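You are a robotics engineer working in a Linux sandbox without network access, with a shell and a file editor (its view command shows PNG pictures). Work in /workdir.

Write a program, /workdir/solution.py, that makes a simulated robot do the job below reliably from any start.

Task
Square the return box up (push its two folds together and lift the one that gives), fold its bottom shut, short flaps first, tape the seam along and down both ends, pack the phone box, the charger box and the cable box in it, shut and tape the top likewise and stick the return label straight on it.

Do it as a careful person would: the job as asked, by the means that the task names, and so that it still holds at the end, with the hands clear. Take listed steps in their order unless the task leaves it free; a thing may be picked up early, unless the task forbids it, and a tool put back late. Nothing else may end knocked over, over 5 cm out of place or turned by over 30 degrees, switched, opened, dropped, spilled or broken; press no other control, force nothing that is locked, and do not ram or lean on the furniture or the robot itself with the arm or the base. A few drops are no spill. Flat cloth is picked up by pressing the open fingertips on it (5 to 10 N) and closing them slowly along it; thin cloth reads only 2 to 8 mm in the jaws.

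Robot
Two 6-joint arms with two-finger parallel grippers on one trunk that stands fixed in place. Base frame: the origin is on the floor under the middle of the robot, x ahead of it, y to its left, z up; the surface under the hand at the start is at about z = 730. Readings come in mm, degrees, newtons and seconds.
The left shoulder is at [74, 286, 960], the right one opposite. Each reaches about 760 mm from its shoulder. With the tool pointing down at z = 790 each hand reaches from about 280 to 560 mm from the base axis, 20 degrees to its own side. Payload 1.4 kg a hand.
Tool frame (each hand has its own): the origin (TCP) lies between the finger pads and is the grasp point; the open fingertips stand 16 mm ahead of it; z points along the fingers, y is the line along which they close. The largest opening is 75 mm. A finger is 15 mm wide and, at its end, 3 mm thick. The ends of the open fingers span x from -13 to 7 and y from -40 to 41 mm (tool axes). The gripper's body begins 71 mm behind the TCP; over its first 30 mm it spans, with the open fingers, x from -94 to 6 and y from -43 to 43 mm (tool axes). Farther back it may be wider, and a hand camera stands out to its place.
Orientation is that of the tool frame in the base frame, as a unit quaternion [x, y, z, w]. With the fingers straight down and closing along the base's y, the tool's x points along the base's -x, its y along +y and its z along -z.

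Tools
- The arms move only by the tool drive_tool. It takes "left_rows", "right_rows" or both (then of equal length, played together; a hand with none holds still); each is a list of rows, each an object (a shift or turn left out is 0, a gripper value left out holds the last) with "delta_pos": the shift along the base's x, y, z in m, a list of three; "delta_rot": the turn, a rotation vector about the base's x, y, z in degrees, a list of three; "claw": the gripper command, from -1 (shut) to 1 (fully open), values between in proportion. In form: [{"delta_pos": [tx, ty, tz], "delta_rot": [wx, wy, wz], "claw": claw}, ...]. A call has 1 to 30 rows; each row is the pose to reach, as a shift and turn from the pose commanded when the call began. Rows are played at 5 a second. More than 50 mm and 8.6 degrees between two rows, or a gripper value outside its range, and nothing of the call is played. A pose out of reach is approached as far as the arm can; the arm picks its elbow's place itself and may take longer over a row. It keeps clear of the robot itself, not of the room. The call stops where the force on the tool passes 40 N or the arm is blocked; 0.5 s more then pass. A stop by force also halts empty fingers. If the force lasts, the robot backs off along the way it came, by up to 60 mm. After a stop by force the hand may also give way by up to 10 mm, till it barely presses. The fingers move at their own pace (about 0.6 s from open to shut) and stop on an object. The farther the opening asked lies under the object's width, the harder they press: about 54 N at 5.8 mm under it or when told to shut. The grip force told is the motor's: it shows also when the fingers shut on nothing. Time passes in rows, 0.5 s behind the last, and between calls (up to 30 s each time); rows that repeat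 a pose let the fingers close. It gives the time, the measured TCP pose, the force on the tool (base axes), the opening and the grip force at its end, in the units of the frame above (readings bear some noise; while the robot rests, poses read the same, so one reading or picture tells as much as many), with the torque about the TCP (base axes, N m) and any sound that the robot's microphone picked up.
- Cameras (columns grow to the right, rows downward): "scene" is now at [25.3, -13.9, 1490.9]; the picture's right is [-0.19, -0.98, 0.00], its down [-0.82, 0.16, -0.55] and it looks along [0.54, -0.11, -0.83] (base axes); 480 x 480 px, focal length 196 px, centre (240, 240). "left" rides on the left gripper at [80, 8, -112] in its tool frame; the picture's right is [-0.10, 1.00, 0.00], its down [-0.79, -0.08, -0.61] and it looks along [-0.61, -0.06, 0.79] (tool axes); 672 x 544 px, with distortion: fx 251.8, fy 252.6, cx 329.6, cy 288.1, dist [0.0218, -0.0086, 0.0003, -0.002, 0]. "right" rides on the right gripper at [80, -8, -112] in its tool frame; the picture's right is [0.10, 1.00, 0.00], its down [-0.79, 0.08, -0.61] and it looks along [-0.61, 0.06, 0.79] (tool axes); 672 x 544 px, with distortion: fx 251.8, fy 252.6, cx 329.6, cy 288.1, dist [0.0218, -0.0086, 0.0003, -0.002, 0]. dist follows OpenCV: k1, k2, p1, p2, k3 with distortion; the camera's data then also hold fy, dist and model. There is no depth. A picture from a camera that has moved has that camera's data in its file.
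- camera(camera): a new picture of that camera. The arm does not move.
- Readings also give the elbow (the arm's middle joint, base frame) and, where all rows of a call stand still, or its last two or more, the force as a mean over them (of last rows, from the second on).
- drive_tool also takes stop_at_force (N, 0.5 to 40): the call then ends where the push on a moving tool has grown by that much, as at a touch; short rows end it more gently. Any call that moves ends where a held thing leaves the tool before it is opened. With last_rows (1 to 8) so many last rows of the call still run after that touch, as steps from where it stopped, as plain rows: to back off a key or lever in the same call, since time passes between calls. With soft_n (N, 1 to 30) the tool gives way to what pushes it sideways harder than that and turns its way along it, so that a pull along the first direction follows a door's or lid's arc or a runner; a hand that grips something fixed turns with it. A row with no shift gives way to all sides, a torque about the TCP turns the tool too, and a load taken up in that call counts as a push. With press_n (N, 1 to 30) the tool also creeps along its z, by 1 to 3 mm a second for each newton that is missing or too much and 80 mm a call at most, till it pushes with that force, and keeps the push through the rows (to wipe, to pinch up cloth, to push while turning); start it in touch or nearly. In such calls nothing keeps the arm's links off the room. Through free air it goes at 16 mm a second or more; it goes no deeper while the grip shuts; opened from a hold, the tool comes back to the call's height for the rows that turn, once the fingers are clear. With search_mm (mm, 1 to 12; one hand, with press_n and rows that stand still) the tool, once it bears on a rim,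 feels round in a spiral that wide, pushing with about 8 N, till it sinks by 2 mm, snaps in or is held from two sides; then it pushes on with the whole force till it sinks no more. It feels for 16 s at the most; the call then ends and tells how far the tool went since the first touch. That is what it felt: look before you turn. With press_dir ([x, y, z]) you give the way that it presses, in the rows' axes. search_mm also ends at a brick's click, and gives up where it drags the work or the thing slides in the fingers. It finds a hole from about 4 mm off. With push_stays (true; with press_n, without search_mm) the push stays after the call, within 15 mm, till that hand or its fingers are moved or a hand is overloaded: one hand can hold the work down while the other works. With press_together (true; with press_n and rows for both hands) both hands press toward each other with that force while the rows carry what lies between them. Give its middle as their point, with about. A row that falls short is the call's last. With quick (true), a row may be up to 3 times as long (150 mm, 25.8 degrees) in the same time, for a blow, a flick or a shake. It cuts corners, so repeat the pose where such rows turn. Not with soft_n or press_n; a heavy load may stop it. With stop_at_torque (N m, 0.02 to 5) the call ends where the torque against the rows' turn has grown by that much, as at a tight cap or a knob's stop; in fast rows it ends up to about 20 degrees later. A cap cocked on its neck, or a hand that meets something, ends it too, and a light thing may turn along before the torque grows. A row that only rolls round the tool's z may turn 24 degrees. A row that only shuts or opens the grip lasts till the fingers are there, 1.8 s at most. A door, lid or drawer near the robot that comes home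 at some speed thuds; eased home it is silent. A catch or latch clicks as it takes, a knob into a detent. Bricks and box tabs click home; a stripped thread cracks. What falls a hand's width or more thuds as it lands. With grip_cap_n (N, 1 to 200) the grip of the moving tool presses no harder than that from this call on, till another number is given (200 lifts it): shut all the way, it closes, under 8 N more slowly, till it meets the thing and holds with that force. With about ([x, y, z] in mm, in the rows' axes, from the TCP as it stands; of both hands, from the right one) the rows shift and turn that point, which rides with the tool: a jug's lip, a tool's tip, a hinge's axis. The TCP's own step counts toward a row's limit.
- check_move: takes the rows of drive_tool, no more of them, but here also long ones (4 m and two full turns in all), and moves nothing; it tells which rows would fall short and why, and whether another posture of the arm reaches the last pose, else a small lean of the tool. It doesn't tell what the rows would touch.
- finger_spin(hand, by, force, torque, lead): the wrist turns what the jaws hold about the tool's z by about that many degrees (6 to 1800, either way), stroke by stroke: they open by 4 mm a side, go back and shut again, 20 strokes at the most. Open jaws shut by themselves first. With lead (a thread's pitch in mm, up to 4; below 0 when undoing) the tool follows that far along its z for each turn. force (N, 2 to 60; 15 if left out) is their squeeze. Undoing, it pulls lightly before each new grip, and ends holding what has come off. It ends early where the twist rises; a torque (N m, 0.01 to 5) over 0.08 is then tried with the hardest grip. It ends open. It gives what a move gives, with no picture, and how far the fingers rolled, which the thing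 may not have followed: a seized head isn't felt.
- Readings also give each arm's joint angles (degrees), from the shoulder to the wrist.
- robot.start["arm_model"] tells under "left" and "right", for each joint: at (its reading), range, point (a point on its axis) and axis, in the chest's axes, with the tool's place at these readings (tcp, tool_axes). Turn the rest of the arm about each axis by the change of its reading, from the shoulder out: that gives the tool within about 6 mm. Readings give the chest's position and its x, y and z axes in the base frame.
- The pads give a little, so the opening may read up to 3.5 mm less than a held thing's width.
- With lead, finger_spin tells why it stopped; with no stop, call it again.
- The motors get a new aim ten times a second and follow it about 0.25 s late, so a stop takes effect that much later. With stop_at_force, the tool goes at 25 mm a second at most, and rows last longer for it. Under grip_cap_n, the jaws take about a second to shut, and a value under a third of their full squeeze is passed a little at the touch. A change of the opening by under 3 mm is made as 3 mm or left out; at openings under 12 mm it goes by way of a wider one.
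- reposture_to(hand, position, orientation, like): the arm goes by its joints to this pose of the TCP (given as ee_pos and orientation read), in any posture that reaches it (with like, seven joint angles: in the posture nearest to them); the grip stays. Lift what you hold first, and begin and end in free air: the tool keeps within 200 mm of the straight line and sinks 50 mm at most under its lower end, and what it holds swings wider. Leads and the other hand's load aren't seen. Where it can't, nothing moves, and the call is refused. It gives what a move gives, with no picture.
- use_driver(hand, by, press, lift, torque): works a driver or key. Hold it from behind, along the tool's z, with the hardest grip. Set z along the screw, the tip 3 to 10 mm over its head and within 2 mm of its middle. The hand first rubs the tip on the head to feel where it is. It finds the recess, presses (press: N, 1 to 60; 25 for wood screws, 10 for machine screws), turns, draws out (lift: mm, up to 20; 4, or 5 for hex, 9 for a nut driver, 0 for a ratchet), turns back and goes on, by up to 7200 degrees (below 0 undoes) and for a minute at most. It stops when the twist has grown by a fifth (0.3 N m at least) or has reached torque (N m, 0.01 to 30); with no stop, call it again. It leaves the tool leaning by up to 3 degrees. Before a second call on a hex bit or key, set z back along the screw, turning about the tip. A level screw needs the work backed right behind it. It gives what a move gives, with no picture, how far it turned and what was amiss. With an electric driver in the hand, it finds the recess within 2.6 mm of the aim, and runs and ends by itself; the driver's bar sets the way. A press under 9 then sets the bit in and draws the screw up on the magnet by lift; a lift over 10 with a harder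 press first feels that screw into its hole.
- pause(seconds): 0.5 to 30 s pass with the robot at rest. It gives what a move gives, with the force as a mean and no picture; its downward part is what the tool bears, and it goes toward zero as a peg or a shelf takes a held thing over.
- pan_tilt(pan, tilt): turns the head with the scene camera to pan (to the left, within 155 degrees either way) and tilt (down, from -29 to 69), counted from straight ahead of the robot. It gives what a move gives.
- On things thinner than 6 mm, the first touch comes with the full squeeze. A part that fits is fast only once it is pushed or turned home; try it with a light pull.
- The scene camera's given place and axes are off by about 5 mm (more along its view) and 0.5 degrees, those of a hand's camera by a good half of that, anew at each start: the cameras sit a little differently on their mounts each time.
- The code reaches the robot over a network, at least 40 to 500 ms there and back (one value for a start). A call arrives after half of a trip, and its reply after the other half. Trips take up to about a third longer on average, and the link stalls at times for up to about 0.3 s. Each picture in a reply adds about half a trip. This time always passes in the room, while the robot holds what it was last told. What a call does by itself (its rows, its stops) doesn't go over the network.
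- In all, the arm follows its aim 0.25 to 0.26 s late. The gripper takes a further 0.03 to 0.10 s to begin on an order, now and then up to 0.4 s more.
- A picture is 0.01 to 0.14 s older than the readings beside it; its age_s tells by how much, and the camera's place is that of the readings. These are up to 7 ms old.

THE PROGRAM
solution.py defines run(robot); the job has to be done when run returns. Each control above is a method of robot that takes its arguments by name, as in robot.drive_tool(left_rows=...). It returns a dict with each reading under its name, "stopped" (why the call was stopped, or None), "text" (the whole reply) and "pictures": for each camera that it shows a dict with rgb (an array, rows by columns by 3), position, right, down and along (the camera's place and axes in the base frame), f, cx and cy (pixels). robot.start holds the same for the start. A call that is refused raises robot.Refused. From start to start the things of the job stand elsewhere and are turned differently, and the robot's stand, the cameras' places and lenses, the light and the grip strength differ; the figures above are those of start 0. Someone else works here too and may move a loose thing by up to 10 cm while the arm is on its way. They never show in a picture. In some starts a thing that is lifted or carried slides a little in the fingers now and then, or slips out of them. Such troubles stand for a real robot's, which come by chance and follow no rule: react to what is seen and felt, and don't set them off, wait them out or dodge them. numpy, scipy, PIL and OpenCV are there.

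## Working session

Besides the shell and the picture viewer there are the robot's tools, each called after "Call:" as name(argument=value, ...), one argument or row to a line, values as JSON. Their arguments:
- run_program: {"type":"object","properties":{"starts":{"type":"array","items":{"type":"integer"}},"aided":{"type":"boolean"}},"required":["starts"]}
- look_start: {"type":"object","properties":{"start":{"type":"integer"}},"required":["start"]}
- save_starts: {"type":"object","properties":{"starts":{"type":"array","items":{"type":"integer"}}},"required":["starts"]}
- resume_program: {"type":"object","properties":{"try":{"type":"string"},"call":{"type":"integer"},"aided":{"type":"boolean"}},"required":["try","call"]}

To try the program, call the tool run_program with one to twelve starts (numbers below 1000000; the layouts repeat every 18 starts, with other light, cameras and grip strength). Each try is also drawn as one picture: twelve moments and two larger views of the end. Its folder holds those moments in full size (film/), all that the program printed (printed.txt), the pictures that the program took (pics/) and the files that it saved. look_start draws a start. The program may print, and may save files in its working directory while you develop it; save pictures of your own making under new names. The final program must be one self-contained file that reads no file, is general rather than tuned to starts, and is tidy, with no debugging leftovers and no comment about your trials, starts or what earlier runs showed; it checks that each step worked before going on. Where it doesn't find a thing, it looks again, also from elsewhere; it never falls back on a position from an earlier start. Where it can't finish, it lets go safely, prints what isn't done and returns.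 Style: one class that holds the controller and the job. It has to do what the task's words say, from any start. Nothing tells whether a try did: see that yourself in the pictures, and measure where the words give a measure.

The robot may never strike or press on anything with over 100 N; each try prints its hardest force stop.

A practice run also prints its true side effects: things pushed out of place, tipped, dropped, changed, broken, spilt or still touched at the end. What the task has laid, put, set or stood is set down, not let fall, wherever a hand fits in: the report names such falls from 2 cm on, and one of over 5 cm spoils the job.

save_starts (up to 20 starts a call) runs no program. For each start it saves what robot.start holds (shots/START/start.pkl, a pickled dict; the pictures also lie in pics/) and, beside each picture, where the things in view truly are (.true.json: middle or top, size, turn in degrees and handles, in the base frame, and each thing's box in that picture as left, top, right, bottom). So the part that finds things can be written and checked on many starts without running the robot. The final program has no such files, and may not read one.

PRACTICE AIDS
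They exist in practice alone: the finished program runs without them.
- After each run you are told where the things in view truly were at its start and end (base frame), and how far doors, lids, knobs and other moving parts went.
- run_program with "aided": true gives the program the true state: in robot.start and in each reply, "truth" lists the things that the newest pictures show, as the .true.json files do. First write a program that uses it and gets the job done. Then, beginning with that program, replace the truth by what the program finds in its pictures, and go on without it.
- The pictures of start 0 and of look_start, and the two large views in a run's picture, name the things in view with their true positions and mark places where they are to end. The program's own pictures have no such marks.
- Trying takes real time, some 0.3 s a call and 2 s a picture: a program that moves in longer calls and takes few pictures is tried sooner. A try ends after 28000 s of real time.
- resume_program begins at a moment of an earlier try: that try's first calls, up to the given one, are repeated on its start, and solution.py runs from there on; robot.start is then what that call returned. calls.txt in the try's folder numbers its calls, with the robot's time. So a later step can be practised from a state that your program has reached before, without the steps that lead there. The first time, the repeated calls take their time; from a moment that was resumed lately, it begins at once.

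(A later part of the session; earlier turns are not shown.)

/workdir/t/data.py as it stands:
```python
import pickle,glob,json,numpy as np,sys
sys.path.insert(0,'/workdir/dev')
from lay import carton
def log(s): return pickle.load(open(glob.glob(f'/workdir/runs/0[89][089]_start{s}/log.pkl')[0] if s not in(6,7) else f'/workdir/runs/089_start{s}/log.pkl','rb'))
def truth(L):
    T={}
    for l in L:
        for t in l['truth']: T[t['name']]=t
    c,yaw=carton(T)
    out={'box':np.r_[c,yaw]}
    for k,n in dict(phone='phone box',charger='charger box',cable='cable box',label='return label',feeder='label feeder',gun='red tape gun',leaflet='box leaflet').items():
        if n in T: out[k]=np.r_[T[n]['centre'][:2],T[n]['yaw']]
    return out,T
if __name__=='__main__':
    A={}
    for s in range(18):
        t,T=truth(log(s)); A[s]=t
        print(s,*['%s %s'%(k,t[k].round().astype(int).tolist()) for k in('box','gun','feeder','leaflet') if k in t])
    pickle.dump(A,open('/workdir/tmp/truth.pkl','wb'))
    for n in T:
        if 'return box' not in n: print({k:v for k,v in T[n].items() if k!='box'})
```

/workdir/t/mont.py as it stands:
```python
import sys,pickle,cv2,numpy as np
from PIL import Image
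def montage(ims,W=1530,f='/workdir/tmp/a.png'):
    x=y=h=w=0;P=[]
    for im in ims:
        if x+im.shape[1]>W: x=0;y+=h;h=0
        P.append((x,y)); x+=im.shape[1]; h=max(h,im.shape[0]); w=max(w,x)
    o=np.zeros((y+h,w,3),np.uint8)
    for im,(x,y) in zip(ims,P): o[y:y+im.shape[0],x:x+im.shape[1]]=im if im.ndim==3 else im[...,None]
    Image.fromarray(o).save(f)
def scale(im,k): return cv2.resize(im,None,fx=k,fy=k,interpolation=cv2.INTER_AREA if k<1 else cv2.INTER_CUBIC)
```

```bash
cd /workdir && sed -n 34,72p src/d_see.py; cat src/e_hand.py
```

```text
                               focal=np.array([shot["f"], shot.get("fy", shot["f"])]), centre=np.array([shot["cx"], shot["cy"]]),
                               dist=shot.get("dist", np.zeros(5)))
        if camera in HANDS:
            position, axes = tool_pose(camera, self.read_joints(camera))
            view.position, view.axes = (view.position - position) @ axes, axes.T @ view.axes
            view.joints = self.joints(camera) - self.offsets[camera]
        red, green, blue = np.log(rgb + 3).transpose(2, 0, 1)
        view.tones = np.dstack([red - green, blue - green, green])
        eye, hidden = self.eye(view), np.zeros(green.shape, np.uint8)
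        for hand in HANDS:
            balls = arm_balls(hand, self.joints(hand), hand_balls(self.width(hand)))
            depths = (balls[:, :3] - eye[0]) @ eye[1][:, 2]
            for pixel, depth, radius in zip(project(view, eye, balls[:, :3]), depths, balls[:, 3] + (8 if hand == camera else 16)):
                if depth > radius + 15:
                    cv2.circle(hidden, pixel.astype(int), int(shot["f"] * radius / depth), 1, -1)
        view.tones[hidden > 0] = np.nan
        return view

    def eye(self, view):
        """The camera's place and axes, as far as they are known."""
        error = self.mounts[view.camera] + view.nudge
        position, axes = view.position + view.axes @ error[:3], view.axes @ turned(error[3:])
        if view.camera not in HANDS:
            return position, axes
        tcp, tool = tool_pose(view.camera, view.joints + self.offsets[view.camera])
        return tcp + tool @ position, tool @ axes

    def marks(self, name, view, spacing):
        return outline(self.parts(name), self.obstacles(but=[name]), self.eye(view)[0], spacing / view.focal[0])

    def find(self, name, view, but=()):
        """Search the whole table for a thing that lies on it; its best place, and how well that fits."""
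        flat = self.parts(name, state=np.r_[0, 0, 0, 2, np.zeros(4)])
        height = max(centre[2] for centre, _, _ in flat)
        flat = [(centre * [1, 1, 0], axes, half + 30 * np.abs(axes[2])) for centre, axes, half in flat]
        grid = GRID + height * Z
        tones = self.against_table(view, grid)
        free = self.covered(view, grid, [self.table]) & ~self.covered(view, grid, self.obstacles(but=[name, *but]))
        tone = np.nan_to_num(np.clip(tones @ COLOURS[name], -0.5 * (name == "label"), 1)) * free

    # ------------------------------------------------------------ moving things about
    def take(self, name, choose):
        """Grip a thing with the hand and the grasp, in the thing's own axes, that choose() gives; give these two."""
        for _ in range(3):
            hand, grasp = choose()
            self.travel(hand, above(on(self.things[name], grasp), HOVER))
            if self.look(name, [hand]) < 15:
                break
        else:
            raise RuntimeError(f"the {name} does not stay in its place")
        spot = on(self.things[name], grasp)
        self.go(step=20, **{hand: [above(spot, 35), spot]})
        width, force, weight, centre = GRIPS[name]
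        if abs(self.grip(hand, 0, force) - width) > 4:
            raise RuntimeError(f"the fingers missed the {name}")
        position, axes = pose_of(grasp)
        origin = -(position + self.miss(hand)[2] * Z) @ axes
        balls = balls_of(placed(shape(name, whole=True), origin, axes.T))
        self.held[hand] = SimpleNamespace(name=name, origin=origin, axes=axes.T, weight=weight, centre=origin + centre @ axes,
                                          balls=balls, opening=grasp.opening, source=self.things[name])
        self.things[name] = np.zeros(6)
        return hand, grasp

    def holding(self, hand, state, height=TABLE):
        """The spot at which the held thing has this state."""
        origin, axes = self.in_hand(hand)
        return on(state, Spot(TCP, axes.T, origin), height)

    def lower(self, hand, state, height=TABLE, opening=None):
        """From above its place, set the held thing down and let go of it."""
        held, spot = self.held[hand], self.holding(hand, state, height)
        self.go(step=25, **{hand: above(spot, 20)})
        self.go(step=8, **{hand: above(spot, 2)})
        self.held[hand], self.things[held.name] = None, np.array(state[:3], float)
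        self.go(rows=3, **{hand: spot})
        self.grip(hand, opening or held.opening)

    def carry(self, hand, state, rise):
        """Lift the held thing, bring it to another place on the table and leave it there."""
        self.shift(hand, rise * Z, step=15, rows=3)
        self.travel(hand, above(self.holding(hand, state), rise))
        self.lower(hand, state)
        self.shift(hand, HOVER * Z)

    def can_take(self, hand, name, grasp, state=None):
        spot = on(self.things[name] if state is None else state, grasp)
        return self.can_reach(hand, [spot, above(spot, HOVER)], self.obstacles(but=[name]))

    def room_round(self, name, states):
        """The least gap between a thing, at any of these states, and the others."""
        return gap(np.array([balls_of(self.parts(name, True, state)) for state in states]), self.obstacles(but=[name])).min()

    def slide(self, name, goal, top, slack):
        """Slide a thing under pressing fingertips to within the slack (mm, degrees) of a goal (x, y, yaw)."""
        for _ in range(8):
            off = goal - self.things[name][:3]
            if np.linalg.norm(off[:2]) < slack[0] and abs(wrap(off[2])) < slack[1]:
                return
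            touches, way = self.plan_slide(name, goal, top, turn=slack[1] < 180)

            def tips(state, rise=0, push=TCP):
                return {hand: touch._replace(point=on(state, touch).point + rise * Z, push=push) for hand, touch in touches.items()}

            self.park(*(hand for hand in HANDS if hand not in touches))
            for hand, spot in tips(way[0], 60).items():
                self.travel(hand, spot)
            if self.look(name, ["scene", *touches]) > 15:
                continue
            way += np.linspace(1, 0, len(way))[:, None] * (self.things[name][:3] - way[0])
            self.go(step=20, **tips(way[0], 4))
            self.go(rows=4, **tips(way[0], 0, -4.5 * Z))
            rows = [tips(state, 0, -4.5 * Z + np.r_[2.5 * step[:2] / max(np.linalg.norm(step[:2]), 4), 0]) for state, step in zip(way[1:], np.diff(way, axis=0))]
            self.go(step=14, **{hand: [row[hand] for row in rows] for hand in touches})
            self.go(rows=2, **{hand: moved(self.aim[hand], -self.miss(hand) * [1, 1, 0]) for hand in touches})
            self.things[name][:3] = way[-1]
            self.go(rows=3, **tips(way[-1], 2))
            self.go(**tips(way[-1], 60))
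            self.look(name, ["scene", *touches])
        raise RuntimeError(f"the {name} does not slide to its place")

    def plan_slide(self, name, goal, top, turn):
        """Fingertips on the thing (two turn it, one only draws it along) and a free way toward the goal."""
        state, blocks = self.things[name], self.obstacles(but=[name])
        start, goal = state[:3], np.array([*goal[:2], state[2] + np.clip(wrap(goal[2] - state[2]), -50, 50)])
        across = 95 * heading(90 - (start[2] + goal[2]) / 2)
        plans = [({"left": across, "right": -across}, goal, 17)] * turn
        plans += [({hand: TCP}, np.r_[goal[:2], start[2]], count) for count in (17, 9) for hand in HANDS[::-1]]

        def room(way):
            return min(20, self.room_round(name, [np.r_[step, state[3:]] for step in way]))

        for points, end, count in plans:
            way = max(((np.linspace(start, end, 17) + np.outer(sin(np.linspace(0, 180, 17)), [*bulge, 0]))[:count]
                       for bulge in sorted(itertools.product(range(-90, 91, 30), repeat=2), key=np.linalg.norm)), key=lambda way: room(way[2:]))
            touches = {}
            for (hand, point), lean in itertools.product(points.items(), (22, 15, -10, 0, 8)):
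                touch = Spot(point + top * Z, np.eye(3), opening=0)
                out = heading(bearing(on(way[count // 2], touch).point - [60, 300 * SIDE[hand], 0]))
                touch = touch._replace(axes=frame(sin(lean) * out - cos(lean) * Z, -out))
                if self.can_reach(hand, [touch._replace(point=on(step, touch).point + rise * Z) for step in way[::4] for rise in (0, 60)], blocks):
                    touches[hand] = touch
            if len(touches) == len(points) and room(way[2:]) > min(15, room([start])):
                return touches, way
        raise RuntimeError(f"no hand can slide the {name}")

    # ------------------------------------------------------------ making room
    def packing_grasp(self, name, state=None):
        """The left hand's grasp with which an item fits into the box, if the hand can take it so."""
        pitch, off = PACKING[name][:2]
        grasps = [item_grasp(name, flip, pitch, 0, off) for flip in (0, 180)]
        return next((grasp for grasp in grasps if self.can_take("left", name, grasp, state)), None)

    def lies_aside(self, name, state):
        return (balls_of(self.parts(name, True, state))[:, 1].min() > ASIDE and gap(np.array([[*state[:2], TABLE, 0]]), [self.table]) < 1
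                and self.packing_grasp(name, state))

    def plan_aside(self, name):
        """A grasp of the left hand and a place for the item beside the work, or None."""
        options = sorted(itertools.product((0, 180), range(-55, 56, 5), (0, -8, 8, -16, 16), (0, -12, 12, -24, 24)),
                         key=lambda option: np.abs(option) @ [0, 1, 5, 0.7])
        _, width, height = ITEMS[name]
        grasps = (item_grasp(name, *option) for option in options)
        grasps = (grasp for grasp in grasps if grasp.point[2] + abs(grasp.axes[2, 1]) * width / 2 < height - 11)
        places = sorted(itertools.product(range(330, 561, 15), range(ASIDE + 25, 400, 15), range(0, 360, 30)),
                        key=lambda place: np.hypot(place[0] - 330, 3 * (place[1] - ASIDE)))
        for grasp in itertools.islice((grasp for grasp in grasps if self.can_take("left", name, grasp)), 0, 200, 20):
            for place in map(np.array, places):
                if self.can_take("left", name, grasp, place) and self.room_round(name, [place]) > 32 and self.lies_aside(name, place):
                    return grasp, place

    def set_aside(self, name):
        """Put an item where it is out of the way and can be packed from; tell whether the left hand could."""
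        plan = self.plan_aside(name)

        def choose():
            nonlocal plan
            if not self.can_take("left", name, plan[0]):
                plan = self.plan_aside(name)
            if not plan:
                raise RuntimeError(f"the {name} is out of reach")
            return "left", plan[0]

        if plan:
            self.take(name, choose)
            self.carry("left", plan[1], 50)
            self.look(name, ["left"])
        return bool(plan)

    def bring_near(self, name):
        """Slide an item to where the left hand can take it."""
        state = self.things[name]
        shifts = sorted(itertools.product(range(-160, 161, 20), range(-160, 161, 20), [0]), key=np.linalg.norm)
        grasps = [item_grasp(name, flip, pitch, 0, 0) for flip in (0, 180) for pitch in (-15, 0, 15)]
        for goal in state + shifts:
            if self.room_round(name, [goal]) > 25 and any(self.can_take("left", name, grasp, goal) for grasp in grasps):
                self.slide(name, goal, ITEMS[name][2], (20, 180))
                return self.park("right")
        raise RuntimeError(f"there is no room to bring the {name} to")

    def clear_table(self):
        """Put the items that are still to be packed aside."""
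        for _ in range(8):
            strays = [name for name in ITEMS if name in self.things and not self.lies_aside(name, self.things[name])]
            if not strays:
                return
            if not any(self.set_aside(name) for name in strays):
                self.bring_near(strays[0])
        raise RuntimeError("the items are still in the way")

    def move_gun(self, goal, slack):
        """Move the tape gun to within the slack (mm, degrees) of a goal, in one go or more."""
        def choose():
            nonlocal end
            state = self.things["gun"]
            for part, (along, pitch, lean) in itertools.product((1, 0.85, 0.7, 0.5), options):
                grasp, end = gun_grasp(along, 180, pitch, lean), state + part * (goal - state)
                if self.can_take("right", "gun", grasp) and self.can_take("right", "gun", grasp, end):
                    return "right", grasp
            raise RuntimeError("the tape gun is out of reach")

        options = sorted(itertools.product(range(-48, -130, -12), range(0, -46, -5), (0, -6, 6, -12, 12)),
                         key=lambda option: np.abs(option) @ [1, 0.4, 2])
        end = goal
        for _ in range(4):
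            goal = np.r_[goal[:2], self.things["gun"][2] + wrap(goal[2] - self.things["gun"][2])]
            off = goal - self.things["gun"]
            if np.linalg.norm(off[:2]) < slack[0] and abs(off[2]) < slack[1]:
                return
            self.take("gun", choose)
            self.carry("right", end, 22)
            self.look("gun", ["right"])
        raise RuntimeError("the tape gun is not in its place")
```

```bash
cd /workdir && cat src/f_box.py src/g_job.py
```

```text
    # ------------------------------------------------------------ the box
    def expect(self, hand, limit, what):
        if np.linalg.norm(self.miss(hand)) > limit:
            raise RuntimeError(f"the {hand} hand lost {what}")

    def square_up(self):
        """Push the flat carton's two folds together and lift the right one over, till the carton stays open as a tube."""
        self.slide("box", SQUARING, 11, (15, 6))
        self.see_box()
        flat = self.things["box"].copy()
        stop = Spot(-169 * X + 2 * Z, frame(sin(56) * X - cos(56) * Z, -Y), opening=0)
        fork = Spot(174 * X + 2 * Z, turned(-10 * Z) @ frame(-sin(48) * X - cos(48) * Z, -Y), TIP - 3 * Y, 6)

        def fold(angle, push=TCP):
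            return on(flat, fork._replace(point=25 * X + 4 * Z + 140 * (cos(angle) * X + sin(angle) * Z), at=TIP + 5 * Y, push=push))

        self.travel("left", on(flat, moved(stop, -16 * X + 45 * Z)))
        self.travel("right", on(flat, moved(fork, 16 * X + 45 * Z)))
        self.go(step=15, left=on(flat, moved(stop, -12 * X + 3 * Z)), right=on(flat, moved(fork, 12 * X + 3 * Z)))
        for away, inward, down in ((12, 0, 2), (12, 0, 2), (0, 1, 2.5), (0, 6, 3)):
            self.go(rows=4, left=on(flat, moved(stop, -away * X, push=inward * X - down * Z)),
                    right=on(flat, moved(fork, away * X, push=-inward * X - 1.5 * Z)))
            self.note("touch")
        for angle, force in ((12, 10), (15, 14), (30, 12), (50, 7), (70, 5), (90, 4), (108, 4)):
            chord = force * unit((190 + 140 * cos(angle)) * X + 140 * sin(angle) * Z)
            self.go(step=10, rows=3, left=on(flat, stop._replace(push=chord[0] * X - 2.5 * Z)), right=fold(angle, -chord))
            self.note("sq", angle)
            if angle >= 30:
                self.expect("right", 30, "the carton's fold")
        self.go(rows=4, left=on(flat, stop), right=fold(110, -8 * Z))
        self.go(left=[on(flat, moved(stop, -away * X + rise * Z)) for away, rise in ((25, 30), (90, 85), (160, 140))])
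        for angle, force in ((125, 6), (144, 4), (144, 4), (125, 2), (105, 1), (95, 0)):
            self.go(step=10, rows=3, right=fold(angle, -force * Z))
        self.shift("right", 60 * heading(flat[2]) + 40 * Z, step=10)
        self.things["box"][:4] = *(flat[:2] - 64 * heading(flat[2])[:2]), flat[2], 85
        self.see_box()

    def stand_up(self, goal):
        """Pinch the lying box's upper near flap, hang the box from it and stand it at the goal with that end up."""
        state = self.things["box"].copy()
        deep, swivel = (50, -22) if self.bottom_shut else (116, 0)
        hinge = 70 * cos(state[3]) * X - 46 * Y + (6 + 140 * sin(state[3])) * Z

        def tool(pitch):
            return frame(cos(pitch) * Y - sin(pitch) * Z, X) @ turned(swivel * Y)

        def arc(angle, pitch=80, rise=0):
            return on(goal, Spot(np.hypot(144, 104 + deep) * (sin(angle) * Y + cos(angle) * Z) - 72 * Y + rise * Z, tool(pitch), TCP, None, 0.6 * Z))

        axes, droop = tool(38), state[7]
        edge = hinge - 70 * (cos(droop) * Y + sin(droop) * Z) - 2 * Z
        bite = Spot(edge + 12 * axes[:, 2] + 16 * axes[:, 1] * np.sign(axes[2, 1]), axes, TCP, 56)
        self.travel("right", on(state, above(bite, 10, 45)))
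        self.go(step=15, right=on(state, bite))
        lifted = Spot(hinge - 43 * Y + 60 * Z, axes, TCP, 0)
        self.grip("right", 56, 40)
        self.go(rows=8, right=on(state, lifted))
        self.note("bite")
        if not 1 < self.grip("right", 0, 40) < 8:
            raise RuntimeError("the fingers missed the flap")
        hung = Spot(lifted.point + 20 * Y + (25 if self.bottom_shut else 55) * Z, tool(48), TCP, None, 1.3 * Z)
        self.go(step=12, right=on(state, hung))
        self.go(step=15, turn=4, right=arc(6, 78, 15)._replace(push=1.3 * Z))
        self.go(step=10, right=[arc(angle) for angle in np.linspace(6, np.degrees(np.arctan2(144, 104 + deep)), 4)])
        self.go(rows=2, right=self.aim["right"]._replace(push=TCP))
        self.grip("right", 26)
        self.stance, self.things["box"] = "standing", np.r_[goal, state[3], 0, 0, 0, 0]
        self.go(right=on(goal, Spot(62 * Y + (149 + deep) * Z, tool(68), TCP)))
        self.see_box()

    def rim(self, spot, state=None):
        """A spot given from the middle of the standing box's rim, in the base frame. A skewed box is taken as squared up on its near wall."""
        if state is None:
            x, y, yaw, skew = self.things["box"][:4]
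            state = np.array([x, y, yaw]) + 72 * (heading(yaw + 90) - heading(yaw + skew))
        return on(state, spot, TABLE + (90 if self.bottom_shut else 158))

    def flap(self, name):
        return self.things["box"][4 + FLAPS.index(name)]

    def set_flaps(self, **angles):
        for name, angle in angles.items():
            self.things["box"][4 + FLAPS.index(name)] = angle

    def pinch(self, hand, spot):
        """Close the fingers on a flap."""
        self.go(step=20, **{hand: spot})
        if not 1 < self.grip(hand, 0) < 8:
            raise RuntimeError("the fingers missed the flap")

    def unpinch(self, hand, rise=25, back=60):
        self.go(rows=2, **{hand: self.aim[hand]._replace(push=TCP, opening=None)})
        self.grip(hand, 30)
        self.go(**{hand: above(self.aim[hand]._replace(opening=None), rise, back)})

    def press_short(self, side, upto, holder):
        """Push a short flap over with closed fingers, while the other hand steadies the box."""
        hand, angles = OTHER[holder], np.arange(0, upto + 1, 5)
        pushes = [short_spot(side, angle, force=np.interp(angle, (0, 25, 40, 65, 95), (0, 5, 6, 6, 4.3))) for angle in angles]
        brace = side * heading(self.things["box"][2])
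        holds = [self.aim[holder]._replace(opening=0, push=np.interp(angle, (0, 20, 45, 75), (0, 3.4, 3, 0)) * brace) for angle in angles]
        self.go(rows=2, **{hand: [self.rim(spot) for spot in pushes], holder: holds})
        self.note("short")
        self.expect(hand, 20, "the short flap")

    def crease_right(self):
        """Overbend the right flap, so that it stays leaning in."""
        steady = self.rim(Spot(np.array([-45, -72, 58.0]), frame(X - Z, -X), TCP, 45))
        self.travel("left", above(steady, 25, 60))
        self.travel("right", self.rim(moved(short_spot(1, 0, 22, lean=0.45), 10 * X + 50 * Z)))
        self.pinch("left", steady)
        self.go(step=20, right=self.rim(short_spot(1, 0, 18)))
        self.press_short(1, 105, "left")
        self.go(right=[self.rim(short_spot(1, angle)) for angle in (100, 85, 70, 55)] + [self.rim(short_spot(1, 0, -20, 100, lean=0.35))])
        self.unpinch("left")
        self.things["box"][:4] = *self.rim(Spot(TCP, np.eye(3))).point[:2], self.things["box"][2], 90
        self.set_flaps(right=55)

    def fold_shorts(self):
        """Fold the left flap in, and hold both short flaps down under the right hand's open fingers."""
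        steady = self.rim(Spot(np.array([45, -72, 58.0]), frame(0.3 * X - Z, -X), TCP, 45))
        self.travel("right", above(steady, 60))
        self.travel("left", self.rim(above(short_spot(-1, 0, 25), 50)))
        self.go(step=20, left=self.rim(short_spot(-1, 0, 25)))
        self.pinch("right", steady)
        self.press_short(-1, 100, "right")
        self.go(left=[self.rim(short_spot(-1, 100, rho=rho, force=245 / rho)) for rho in (50, 44, 38)])
        self.unpinch("right", 55, 0)
        astride = [moved(short_spot(1, angle, force=np.interp(angle, (50, 100), (0, 3.4)), lean=0.45), 77 * Y - 38 * X, opening=OPEN)
                   for angle in range(30, 101, 5)]
        self.go(right=[self.rim(spot) for spot in (above(astride[0], 55), *astride)])
        hold = Spot(30 * Y - 2 * Z, astride[0].axes, push=-6.9 * Z)
        self.go(step=15, left=moved(self.aim["left"], 70 * Z - 60 * heading(self.things["box"][2]), push=TCP), right=self.rim(hold))
        self.note("held")
        self.expect("right", 20, "the short flaps")
        self.set_flaps(left=100, right=100)

    def fold_long(self, side, goal):
        """Pinch a long flap (-1 near, 1 far) at its left end, overbend it, and draw the box by it to the goal."""
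        name = "near" if side < 0 else "far"
        self.travel("left", self.rim(above(long_spot(side, self.flap(name)), 0, 55)))
        self.pinch("left", self.rim(long_spot(side, self.flap(name))))
        self.go(left=[self.rim(long_spot(side, angle)._replace(opening=0, push=-3 * Z)) for angle in np.linspace(self.flap(name), 76, 17)[1:]])
        self.set_flaps(**{name: 76})
        self.note("long")
        if side < 0:
            self.shift("right", 100 * Z, step=25)
            self.watch("right")
        else:
            self.go(rows=15, left=self.aim["left"])
        leaning = [long_spot(side, angle)._replace(opening=0) for angle in np.linspace(76, 42, 6)[1:]]
        self.go(left=[self.rim(spot) for spot in leaning])
        self.go(step=10, turn=3, left=self.rim(leaning[-1], goal))
        self.things["box"][:3] = goal
        self.set_flaps(left=86, right=86, **{name: 42})
        self.unpinch("left", 0, 55)

    def see_box(self):
        self.watch()
        self.look("box")

    def crease(self):
        """Fold the upper flaps in, the short ones first, so far that they stay leaning in."""
        if self.flap("near") < 25:
            if self.flap("right") < 30:
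                self.crease_right()
                self.see_box()
            if self.flap("right") < 30:
                raise RuntimeError("the right flap springs back")
            self.fold_shorts()
            self.fold_long(-1, FOLDING)
            self.see_box()
        if self.flap("far") < 25 <= self.flap("near"):
            self.fold_long(1, TAPING)
            self.see_box()
        if min(self.things["box"][4:]) < 25:
            raise RuntimeError("a flap springs back")

    # ------------------------------------------------------------ the tape
    def roller(self, along, rise, tilt, onward=0, down=0):
        """The gun's roller so far along the seam from right to left and so high over the top, pushing on and down."""
        origin, axes = self.in_hand("right")
        gun = frame(-Y, sin(tilt) * X - cos(tilt) * Z)
        return self.rim(Spot(-along * X + (6 + rise) * Z, gun @ axes.T, origin + axes @ ROLLER, None, -onward * X - down * Z))

    def roll(self, *pose, step=10, **options):
        self.go(step=step, right=self.roller(*pose), **options)
        self.note("roll", pose)

    def hold_longs(self):
        """Press both long flaps shut under the left hand's two fingertips."""
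        def hold(rise, opening=OPEN, force=0, along=-60):
            return self.rim(Spot(along * X + (8 + rise) * Z, frame(sin(42) * X - cos(42) * Z, -X), np.array([3, 0, 16.0]), opening, -force * Z))

        self.travel("left", hold(85, along=-80))
        self.go(step=15, left=[hold(60), hold(35)])
        self.go(left=[hold(35 - 33 * t, OPEN - 32 * t, 8 * t) for t in np.linspace(0, 1, 10)[1:]] + [hold(2, 39, 9), hold(2, 36, 10), hold(2, 32, 10.3)])
        self.note("hold")
        self.expect("left", 20, "the long flaps")
        self.set_flaps(left=92, right=92, near=88, far=88)

    def tape(self):
        """Lay one strip of tape up the right end, along the seam and down the left end, and cut it."""
        tail = 46 if self.bottom_shut else 57
        self.move_gun(GUN_STAND, (25, 8))
        self.take("gun", lambda: ("right", gun_grasp(-48, 0, 12, 0)))
        self.shift("right", 200 * Z, step=20)
        self.travel("right", self.roller(-160, 44, -20))
        self.go(right=self.roller(-160, -26, -20))
        self.hold_longs()
        self.note("ready")
        self.look("box")
        self.roll(-135, 2 - tail, -20, step=25)
        self.roll(-113, -tail, -20, step=5)
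        self.roll(-112, -tail, -20, 4.5, rows=6)
        self.roll(-112, -30, -20, 4.5, -2)
        self.roll(-112, 0, -20, 4.5, -2)
        for pose in ((-106, 15, -20, 2, -2), (-85, 16, -20), (-75, 13, -15, 0, 5), (-40, 13, -10, 0, 6), (0, 13, -5, 0, 7)):
            self.roll(*pose, rows=3)
        aside = Spot(np.array([-40, 52, 6.0]), frame(sin(55) * heading(-40) - cos(55) * Z, -heading(-40)) @ turned(-30 * Z), opening=0)
        self.go(rows=6, left=self.aim["left"]._replace(push=TCP))
        self.shift("left", 30 * Z - 30 * heading(self.things["box"][2]))
        self.go(left=self.rim(moved(aside, 35 * Z - 20 * X)))
        self.go(step=10, left=self.rim(above(aside, 4)))
        self.go(rows=2, left=[self.rim(aside._replace(push=-force * Z)) for force in (5, 9)])
        for pose in ((45, 13, 15, 0, 6), (85, 13, 35, 0, 5), (100, 13, 37, 0, 2), (112, 4, 37)):
            self.roll(*pose, rows=3)
        self.go(left=self.rim(aside._replace(push=-11 * Z - 2 * X)))
        self.roll(111, -14, 42, -3, rows=3)
        self.roll(110, -20, 46, -6.5, rows=3)
        self.roll(110, -40, 50, -6.5, step=6)
        self.heard.clear()
        for tilt in (50, 44, 38, 32):
            self.roll(110, -5 - tail, tilt, -6.5, step=6, turn=3)
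            if "snap" in self.heard:
                break
        self.roll(135, 2 - tail, 32, rows=4)
        self.roll(125, 50, 15)
        self.go(rows=4, left=self.rim(aside))
        self.shift("left", 50 * Z - 20 * heading(self.things["box"][2]))
        self.go(right=self.roller(-100, 84, 0))
        self.travel("right", above(self.holding("right", GUN_STAND), 200))
        self.lower("right", GUN_STAND)
        self.shift("right", 110 * Z)
        self.see_box()

    # ------------------------------------------------------------ turning and packing
    def lay_down(self):
        """Hang the box between two fingertips near its open end, so that it swings over, and set it on its far wall."""
        aslant = frame(unit(Y - Z) - 0.7 * X, 0.15 * X - Y - Z)

        def tips(state, height, away=0, squeeze=0):
            bear = 0.13 * squeeze * Z * (height > 102)
            left = Spot(-(99 + away) * X + height * Z, frame(sin(74) * X - cos(74) * Z, -X), np.array([-11, 0, 16.0]), 0, squeeze * X + bear)
            right = Spot((99 + away) * X - 1.2 * max(0, away - 8) * unit(Y - Z) + height * Z, aslant,
                         np.array([-3, 37.5 * np.sign(aslant[0, 1]), 16]), OPEN, bear - squeeze * X)
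            return on(state, left), on(state, right)

        def play(rows, **options):
            self.go(left=[row[0] for row in rows], right=[row[1] for row in rows], **options)

        start = self.things["box"][:3] - 55 * heading(self.things["box"][2] + 90)
        for hand, spot in zip(HANDS, tips(start, 162, 55)):
            self.travel(hand, spot)
        play([tips(start, 102 + rise, away) for rise, away in ((40, 45), (20, 35), (0, 25), (0, 15), (0, 8), (0, 2))], rows=2)
        play([tips(start, 102, 0, 5)] * 2, rows=5)
        self.note("hung")
        play([tips(start + t * (LYING - start), np.interp(t, np.linspace(0, 1, 5), (102, 142, 169, 182, 179)), 0, 5) for t in np.linspace(0, 1, 17)[1:]], rows=2)
        play([tips(LYING, 128, 0, 5)], step=4)
        self.note("down")
        play([tips(LYING, 128)], rows=4)
        self.stance, self.bottom_shut, self.things["box"] = "lying", True, np.r_[LYING + 14 * heading(LYING[2] + 90), 90, 0, 0, 0, 0]
        play([tips(LYING, 128 + rise, away) for rise, away in ((0, 15), (30, 30), (70, 45))])
        self.see_box()

    def pack(self, name):
        """Put an item into the open box."""
        def choose():
            grasp = self.packing_grasp(name)
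            if not grasp:
                raise RuntimeError(f"the {name} cannot be taken where it lies")
            return "left", grasp

        def place(turn):
            origin, axes = self.in_hand("left")
            return np.array([*self.rim(Spot(u * X + w * Y, axes)).point[:2], self.things["box"][2] + turn - bearing(axes[0])])

        def over(turn):
            return self.holding("left", place(turn), TABLE + 184)

        u, w, turns, floor = PACKING[name][2:]
        self.take(name, choose)
        self.shift("left", HOVER * Z, step=20)
        turn = max(turns, key=lambda turn: joint_room(joints_for("left", *pose_of(over(turn)))))
        self.travel("left", over(turn))
        self.note("over")
        self.look("box")
        self.go(left=over(turn))
        self.lower("left", place(turn), TABLE + floor, ITEMS[name][1] + 8)
        self.note("packed")
        self.shift("left", (175 - floor) * Z, step=25)
        del self.things[name]

    def draw_box(self, goal):
        """Draw the open box to the goal by its near flap."""
        start, grasp = self.things["box"][:3].copy(), Spot(np.array([-45, -77, 58.0]), frame(0.9 * X + 0.2 * Y - Z, -X), TCP, 45)
        self.travel("left", self.rim(above(grasp, 50, 60)))
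        self.go(left=self.rim(above(grasp, 10, 50)))
        self.pinch("left", self.rim(grasp))
        self.go(left=[self.rim(grasp._replace(opening=0), state) for state in np.linspace(start, goal, 20)[1:]])
        self.things["box"][:3] = goal
        self.unpinch("left")
        self.see_box()

    # ------------------------------------------------------------ the job
    def insist(self, step, *arguments, tries=4):
        """Do a step; where it goes wrong, get clear, look everything over and do it again."""
        for attempt in range(tries):
            try:
                if attempt:
                    self.review()
                return step(*arguments)
            except RuntimeError as trouble:
                self.recover(trouble)
                if attempt == tries - 1:
                    raise

    def recover(self, trouble):
        """Take the hands off the work, and put what they carry back where it came from."""
        self.rebase()
        for hand in HANDS:
            with contextlib.suppress(RuntimeError):
                if not self.held[hand] and self.opening[hand] < self.width(hand) + 1:
                    self.grip(hand, min(OPEN, self.width(hand) + 22))
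                rest = self.aim[hand]
                retreats = [above(rest, rise, back) for rise, back in ((50, 0),) * bool(self.held[hand]) + ((25, 55), (0, 55), (40, 0), (0, 25))]
                self.go(step=15, **{hand: next((spot for spot in retreats if joint_room(joints_for(hand, *pose_of(spot))) > 4), rest)})
        for hand in HANDS:
            with contextlib.suppress(RuntimeError):
                if self.held[hand]:
                    self.carry(hand, self.held[hand].source, 30)

    def review(self):
        """Look the table over for whatever may have moved."""
        self.park()
        view = self.picture("scene")
        loose = [name for name in (*ITEMS, "gun") if name in self.things]
        lost = {}
        for name in loose:
            lost[name] = self.things[name].copy()
            if self.measure(name, [view], 10, 8):
                del lost[name]
            else:
                del self.things[name]
        for name, state in lost.items():
            if not self.discover(name, view):
                self.things[name] = state

    def note(self, *what):
        pass
```

```bash
cd /workdir && cat t/devtail.py t/s1.py t/show.py t/plan.py; ls; ls tries | tail -5
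```

```text
import pickle, copy, time, traceback, glob
import sys, types
sys.modules["devspot"] = types.ModuleType("devspot"); sys.modules["devspot"].Spot = Spot; Spot.__module__ = "devspot"
np.set_printoptions(suppress=True, linewidth=220, precision=1)
PEEK = ()
NAMES = dict(phone='phone box', charger='charger box', cable='cable box', label='return label', gun='red tape gun', leaflet='box leaflet')


class Counting:
    def __init__(s, robot):
        s.r, s.n, s.T, s.start, s.Refused = robot, 0, {}, robot.start, robot.Refused
    def __getattr__(s, name):
        def call(**k):
            r = getattr(s.r, name)(**k)
            s.n += 1
            s.last = r
            for t in r.get("truth") or []:
                s.T[t["name"].replace("return box ", "")] = dict(t, n=s.n)
            return r
        return call


def ints(v):
    return " ".join("%d" % round(x) if np.isfinite(x) else "?" for x in np.ravel(v))


class Dev(Packer):
    gauge = None
    def __init__(self, robot):
        super().__init__(Counting(robot))
        self.marks_, self.log_ = {}, []
    def state_(self):
        return {k: v for k, v in self.__dict__.items() if k not in ("robot", "marks_", "log_")}
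    def mark(self, name):
        self.now = {k: v for k, v in self.now.items() if k not in ("pictures", "truth")}
        self.marks_[name] = copy.deepcopy((self.state_(), self.robot.n, self.robot.T))
        print("MARK", name, self.robot.n, "t%.0f" % self.now["time"])
    def resume(self, run, name):
        state, self.robot.n, self.robot.T = pickle.load(open(glob.glob("/workdir/runs/%s_*/marks.pkl" % run)[0], "rb"))[name]
        self.__dict__.update(state)
    def note(self, *what):
        if LOUD: print("  ", *what, *["%s[%s] w%.1f" % (h[0], ints(self.miss(h) @ turned(self.things["box"][2] * Z)), self.width(h)) for h in HANDS], *self.heard)
        if what[0] in PEEK:
            for c in CAMERAS: self.picture(c)
    def picture(self, camera):
        view = super().picture(camera)
        self.now = {k: v for k, v in self.now.items() if k not in ("pictures", "truth")}
        self.log_.append(dict(camera=camera, pic=self.robot.last["pictures"][camera], n=self.robot.n, state=copy.deepcopy(self.state_())))
        return view
    def to_mine(self, p):
        p = np.array(p, float)
        return p if self.gauge is None else turned(self.gauge[2] * Z) @ p + [*self.gauge[:2], 0]
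    def truth(self, name, since=0):
        T = {k: t for k, t in self.robot.T.items() if t["n"] > since}
        g = 0 if self.gauge is None else self.gauge[2]
        if name != "box":
            t = T.get(NAMES[name])
            return np.r_[self.to_mine(t["centre"])[:2], t["yaw"] + g] if t else np.full(3, np.nan)
        H = {k: (self.to_mine(t["pivot"]), t["now"]) for k, t in T.items() if "flap" in k and "pivot" in t}
        end = "top" if self.bottom_shut else "bottom"
        P = lambda s: np.mean([H[k][0] for k in ("%s top flap" % s, "%s bottom flap" % s) if k in H] or [np.full(3, np.nan)], 0)
        F = lambda s: H.get("%s %s flap" % (s, end), (0, np.nan))[1]
        if self.stance == "standing":
            E = lambda s: H.get("%s %s flap" % (s, end), (P(s),))[0]
            sides = sorted(("left", "right"), key=lambda s: -E(s)[1]) + sorted(("front", "back"), key=lambda s: E(s) @ heading(self.things["box"][2] + 90))
            u, w = E(sides[1]) - E(sides[0]), E(sides[3]) - E(sides[2])
            return np.r_[np.nanmean([E(sides[0]) + u / 2, E(sides[2]) + w / 2], 0)[:2], bearing(u), wrap(bearing(w) - bearing(u)), [F(s) for s in sides]]
        if self.things["box"][3] < 10 and "return box" in T:
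            t = T["return box"]
            return np.r_[self.to_mine(t["centre"] + 70 * heading(t["yaw"]))[:2], t["yaw"] + g]
        u, w = P("right") - P("left"), P("back") - P("front")
        return np.r_[(P("left") + u / 2)[:2], bearing(u), np.degrees(np.arctan2(w[2], w @ unit(u))), [F(s) for s in ("left", "right", "front", "back")]]
    def calibrate(self, views):
        tally = super().calibrate(views)
        names = [n for n in ("phone", "charger", "cable", "label", "gun") if n in self.things and np.isfinite(self.truth(n)[0])]
        if names:
            A, B = np.array([self.truth(n)[:2] for n in names]), np.array([self.things[n][:2] for n in names])
            ok = np.linalg.norm(A - B, axis=1) < 30
            a, b = (A[ok] - A[ok].mean(0)) @ [1, 1j], (B[ok] - B[ok].mean(0)) @ [1, 1j]
            turn = np.degrees(np.angle((b * a.conj()).sum()))
            self.gauge = np.r_[B[ok].mean(0) - turned(turn * Z)[:2, :2] @ A[ok].mean(0), turn]
            print("gauge", self.gauge, "share %.2f" % np.divide(*sum(tally.values()).sum(0)))
        return tally
    def look(self, name, *a, **k):
        n, first, err, before = self.robot.n, len(self.log_), None, self.things[name].copy()
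        try:
            return super().look(name, *a, **k)
        except RuntimeError as e:
            err = e
            raise
        finally:
            t, s = self.truth(name, n), self.things[name]
            for l in self.log_[first:]:
                l.update(name=name, truth=t, found=s.copy(), first=first, T=copy.deepcopy({k: v for k, v in self.robot.T.items() if v["n"] > n}))
            d = s[:len(t)] - t
            d[2] = wrap(d[2], 360 if name == "gun" else 180)
            if LOUD or err or np.nanmax(np.r_[0, np.abs(d[:3])]) > 5:
                print("look#%d" % first, name, "FAIL" if err else "", ints(s), "| err", ints(d), "| exp", ints((before - s)[:3]), "| %.2f %d" % self.share)
    def recover(self, trouble):
        print("TROUBLE", self.robot.n, trouble, [f.lineno for f in traceback.extract_tb(trouble.__traceback__)][-3:])
        if not RETRY: raise KeyboardInterrupt
        return super().recover(trouble)


def run(robot):
    p = Dev(robot)
    if RESUME: p.resume(*RESUME)
    try:
        script(p)
    except (Exception, KeyboardInterrupt) as e:
        print("ERR", p.robot.n, repr(e), [(f.name, f.lineno) for f in traceback.extract_tb(e.__traceback__)][1:][-5:])
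    finally:
        pickle.dump(p.marks_, open("marks.pkl", "wb"))
        for l in p.log_: l["pic"] = dict(l["pic"], rgb=cv2.imencode(".png", np.asarray(l["pic"]["rgb"], np.uint8))[1])
        pickle.dump(p.log_, open("log.pkl", "wb"))
        print("end", p.robot.n, "t%.0f" % p.now["time"], "cpu %.0f" % time.process_time())

RESUME, LOUD, RETRY, PEEK = ("095", "creased"), True, True, ("ready",)
def script(p):
    p.insist(p.tape); p.mark("taped")
    p.lay_down(); p.mark("lying")
    p.stand_up(FILLING); p.mark("upright")
# show.py run first[,last] [scale]: overlays of logged looks
exec(open('/workdir/t/off.py').read())
import types
sys.modules["devspot"] = types.ModuleType("devspot"); sys.modules["devspot"].Spot = Spot
def load(run): return pickle.load(open(glob.glob('/workdir/runs/%s*/log.pkl'%run)[0],'rb'))
def restore(l):
    p=Packer.__new__(Packer); p.__dict__.update(copy.deepcopy(l['state'])); p.robot=Replay([dict(now=p.now)])
    return p
def view(p,l):
    p.robot.pic=dict(l['pic'],rgb=cv2.imdecode(l['pic']['rgb'],1)); return p.picture(l['camera'])
import copy
if __name__=='__main__':
    L=load(sys.argv[1]); ims=[]; k=float(sys.argv[3]) if len(sys.argv)>3 else .75
    for i in eval(sys.argv[2]):
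        l=L[i]; p=restore(l); v=view(p,l)
        if 'found' in l: p.things[l['name']]=l['found']
        im=overlay(p,v,[l.get('name','box')] if len(sys.argv)<5 else sys.argv[4].split())
        if l['camera']=='scene': im=np.ascontiguousarray(im[100:644,200:872])
        cv2.putText(im,str(i),(5,25),0,.8,(255,255,0),2); ims.append(scale(im,k))
    montage(ims)
exec(open('off.py').read())
TRUE[10]['gun']=np.array([556,-660,-3.])
class P(Packer):
    def travel(s,*a,**k): pass
    def go(s,*a,**k): pass
    def park(s,*a): pass
    def look(s,*a): return 0
    def miss(s,h): return TCP
    def grip(s,h,o,force=0): return GRIPS[s.cur][0]
    def shift(s,*a,**k): pass
    def take(s,name,choose):
        s.cur=name; h,g=Packer.take(s,name,choose);  return h,g
    def lower(s,h,st,*a):  Packer.lower(s,h,st,*a)
    def plan_slide(s,n,g,t,turn):
        touches,way=Packer.plan_slide(s,n,g,t,turn); print('slide',n,len(way),way[-1].round().astype(int),'room %.0f'%s.room_round(n,[np.r_[w,s.things[n][3:]] for w in way[1:]]),*['%s%.0f'%(h[0],np.degrees(np.arccos(-t.axes[2,2]))) for h,t in touches.items()],end=' '); return touches,way
for s in eval(sys.argv[1]):
    L=log(s); p=P(Replay(L)); p.aim={h:Spot(TCP,np.eye(3)) for h in HANDS}; v,=views_of(p,L,[0]); p.map_table(v); put(p,TRUE[s]); t=time.time(); print(s,end=' ')
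    try:
        p.clear_table(); p.slide('box',SQUARING,11,(15,6))
        if len(sys.argv)>2: home=p.things['gun'].copy(); p.move_gun(GUN_STAND.copy(),(20,8)); p.move_gun(home,(25,12))
    except RuntimeError as e: print('ERR',e,end='')
    print(' t%.0f'%(time.time()-t))
__pycache__
dev
mk
pics
runs
shots
solution.py
src
start0
t
tmpls: cannot access 'tries': No such file or directory
```

```bash
cd /workdir && ls runs | tail -5; ls runs/096*/; cat runs/096*/printed.txt | head -80; ls dev; cat t/off.py
```

```text
092_start7
093_start7
094_start7
095_start7
096_start7
calls.txt
film
film.png
log.pkl
marks.pkl
pics
printed.txt
solution.py
look#0 gun  391 -538 46 | err 0 4 0 | exp 4 1 0 | 0.81 136
   hold l[0 0 -2] w32.7 r[1 -1 9] w21.9
   ready l[0 0 -2] w32.7 r[1 -1 9] w21.9
look#4 box  462 -166 -56 91 88 89 88 87 | err -2 1 ? ? -2 ? -2 -3 | exp 0 -2 0 | 0.72 173
   roll (-135, -55, -20) l[0 0 -2] w32.7 r[-1 0 1] w21.9
   roll (-113, -57, -20) l[0 -1 -2] w32.7 r[3 0 3] w21.9
   roll (-112, -57, -20, 4.5) l[-1 0 -2] w32.7 r[-7 -1 3] w21.9
   roll (-112, -30, -20, 4.5, -2) l[-1 0 -2] w32.7 r[-8 0 7] w21.9 rip
   roll (-112, 0, -20, 4.5, -2) l[-1 0 -2] w32.4 r[-61 -14 20] w21.9 rip rip
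   roll (-106, 15, -20, 2, -2) l[-1 0 -2] w32.4 r[-33 -3 16] w21.9 rip rip
   roll (-85, 16, -20) l[-1 0 -2] w32.4 r[0 1 4] w21.9 rip rip
   roll (-75, 13, -15, 0, 5) l[-1 0 -2] w32.4 r[7 -3 -7] w21.9 rip rip
   roll (-40, 13, -10, 0, 6) l[-1 0 -2] w32.4 r[5 -5 -8] w21.9 rip rip rip
   roll (0, 13, -5, 0, 7) l[-2 0 -3] w32.4 r[5 -9 -10] w21.9 rip rip rip rip
   roll (45, 13, 15, 0, 6) l[1 1 6] w0.0 r[-1 -11 -10] w21.9 rip rip rip rip rip
   roll (85, 13, 35, 0, 5) l[1 1 7] w0.0 r[-1 -6 -7] w21.9 rip rip rip rip rip rip
   roll (100, 13, 37, 0, 2) l[1 1 7] w0.0 r[-3 -9 -13] w21.9 rip rip rip rip rip rip
   roll (112, 4, 37) l[1 1 7] w0.0 r[0 2 4] w21.9 rip rip rip rip rip rip
   roll (111, -14, 42, -3) l[-1 2 5] w0.0 r[16 -2 17] w21.9 rip rip rip rip rip rip rip
   roll (110, -20, 46, -6.5) l[-1 2 5] w0.0 r[55 -27 29] w21.9 rip rip rip rip rip rip rip snap
   roll (110, -40, 50, -6.5) l[-1 2 5] w0.0 r[67 -33 48] w21.9 rip rip rip rip rip rip rip snap
   roll (110, -62, 50, -6.5) l[-1 2 5] w0.0 r[74 -31 68] w21.9
   roll (110, -62, 44, -6.5) l[-1 2 5] w0.0 r[81 -30 68] w21.9
   roll (110, -62, 38, -6.5) l[-1 2 5] w0.0 r[88 -24 67] w21.9
   roll (110, -62, 32, -6.5) l[-1 2 5] w0.0 r[92 -14 67] w21.9
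   roll (135, -55, 32) l[-1 2 5] w0.0 r[0 12 15] w21.9 rip
   roll (125, 50, 15) l[-1 2 6] w0.0 r[-1 4 4] w21.9 rip
look#7 box  462 -165 -57 91 88 89 91 90 | err 0 1 0 1 -2 -1 0 0 | exp -1 0 1 | 0.93 295
MARK taped 281 t605
ERR 283 TypeError("Packer.lay_down.<locals>.play() got multiple values for argument 'rows'") [('script', 1574), ('lay_down', 1356)]
end 283 t616 cpu 3
base.py
camlib.py
ctl0.py
ctl1.py
ctl2.py
dry.py
e1.py
e10.py
e11.py
e12.py
e13.py
e14.py
e15.py
e16.py
e17.py
e18.py
e19.py
e2.py
e20.py
e21.py
e22.py
e23.py
e24.py
e25.py
e26.py
e27.py
e28.py
e29.py
e3.py
e30.py
e31.py
e32.py
e33.py
e34.py
e35.py
e36.py
e37.py
e38.py
e39.py
e4.py
e40.py
e41.py
e42.py
e43.py
e44.py
e45.py
e46.py
e5.py
e6.py
e7.py
e8.py
e9.py
edgefit.py
errmodel.py
ev.py
geo.py
kin.py
lay.py
lg.py
lg2.py
lg3.py
lib.py
lv.py
mk
pr.sh
t1.py
t2.py
t3.py
t4.py
t5.py
t6.py
t7.py
t8.py
v.py
import glob,time,pickle,sys
from data import log,truth
from mont import *
exec(''.join(open(f).read() for f in sorted(glob.glob('/workdir/src/[a-z]_*.py')) if 't_kin' not in f))
np.set_printoptions(suppress=True,linewidth=200,precision=2)
TRUE=pickle.load(open('/workdir/tmp/truth.pkl','rb'))
class Replay:
    def __init__(s,L): s.start=L[0]['now']
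    def camera(s,camera): return dict(pictures={camera:s.pic})
def views_of(p,L,idx):
    out=[]
    for i in idx:
        p.now=L[i]['now']; p.robot.pic=L[i]['pic']; out.append(p.picture(L[i]['camera']))
    return out
def overlay(p,view,names):
    im=view.rgb.clip(0,255).astype(np.uint8); im[np.isnan(view.tones[...,0])]//=2
    k=3 if view.camera=='scene' else 1
    im=scale(im,k) if k>1 else im
    for n in names:
        m=p.marks(n,view,3 if k>1 else 6)
        for u,o in zip(project(view,p.eye(view),m.points),m.outer): cv2.circle(im,tuple(((u+.5)*k).astype(int).tolist()),1,(0,255,0) if o else (255,255,0),-1)
    return im[300:1050,300:1300] if k>1 else np.ascontiguousarray(im[::-1,::-1])
def put(p,t):
    for n in ('phone','charger','cable','label','gun','leaflet'):
        if n in t: p.things[n]=t[n].astype(float).copy()
    p.things['box']=np.r_[t['box'],2,0,0,0,0.]
```

```bash
cd /workdir && grep -n "def " dev/lib.py | head -60; grep -ln "tape" dev/e*.py; python3 t/show.py 096 '1,2,3,7,8,9' 0.75 'box gun'
```

```text
2:def flat(c):
8:def wait(c, s):
11:def square(c, upto=125):
27:    def push(a, F):
50:def boxpose(c, tag="", cam="scene"):
71:def level(m, K):
75:def turnflat(c, goal, u2):
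88:def clampflip(c, m, u, to, u2=None, F=4, w=35, tau=24, d0=40, deg=90, lift=None, half=96):
92:    def hands(p, u, d, gap):
119:def tipup(c, m, K, to, yaw=0, h="right", t0=38, verbose=True, deep=116, skew=0):
122:    def tool(t, v):
125:    def hold(a):
160:def standing(c, tag="box"):
172:def shorts(c, m, u, w, angles, rho=52, tilt=(45, 15), first=0):
174:    def hands(a, out=0):
198:def flipped(t): return frame(-Z, X) @ rot(Y, t)
199:def default(t): return frame(-Z, -X) @ rot(Y, -t)
202:def gunpose(c):
207:def turngun(c, to, yaw, hold=default(20)):
226:def takegun(c, t=15):
238:def gpoint(c, a):
241:def gunat(c, pos, th, d=Y):
247:def gunshow(c, tag, d=Y):
253:def guntruth(c):
258:def holdpose(m, u, w, s=-60, dz=2, tilt=42):
262:def pinchturn(c, m, u, w, k, upto=72, beta=25, rho=54, F=3):
264:    def hand(a, back=0):
282:def holdshorts(c, m, u, w, dz):
286:def roll(c, m, u, a, z, th, F=(0, 0), **kw):
294:def rshow(c, m, u, tag):
305:def peek(c, h, cam, target, claw=1):
309:def holdlongs(c, m, u, w, F=18):
318:def longs2(c, m, u, w, beta=25, rho=54):
319:    def hand(a, back=0):
324:    def far(a, out=0):
353:def shorts2(c, m, u, w, rho=57, N=4.3, end="bottom"):
356:    def hand(s, a, out=0, side=-47, rho=rho, N=0, shift=0, lean=0.15):
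362:    def fold(h, s, spans, **k):
409:def longs2(c, m, u, w, k, to=None, az=None, beta=18, rho=54, between=None):
411:    def hand(a, back=0, m=m, u=u):
434:def tape(c, m, u, w, part):
474:def putgun(c, g, G):
487:def pivot(c, m, u, w, to, az, F=5.0):
489:    def hands(p, u, gap, load=0, bear=0):
497:    def run(rows):
506:    def stage(k, z):
518:def pack(c, name, m, u, w):
523:    def tool(x): return frame(-Z, x) @ rot(Y, pitch)
524:    def hand(p, x, z): return np.r_[(p + off * x)[:2], z + size[2] - 14 + 16 * np.cos(np.radians(pitch))], tool(x)
547:def dragbox(c, m, u, to, az):
549:    def hand(m, u):
563:def shove(c, m, u, to, az):
565:    def hand(m, u, z):
579:def labeltool(d, pitch, side=1):
583:def labelshow(c, tag):
dev/e19.py
dev/e31.py
dev/e32.py
dev/e35.py
dev/e36.py
dev/e37.py
dev/e41.py
dev/e42.py
dev/e43.py
dev/e45.py
dev/ev.py
```

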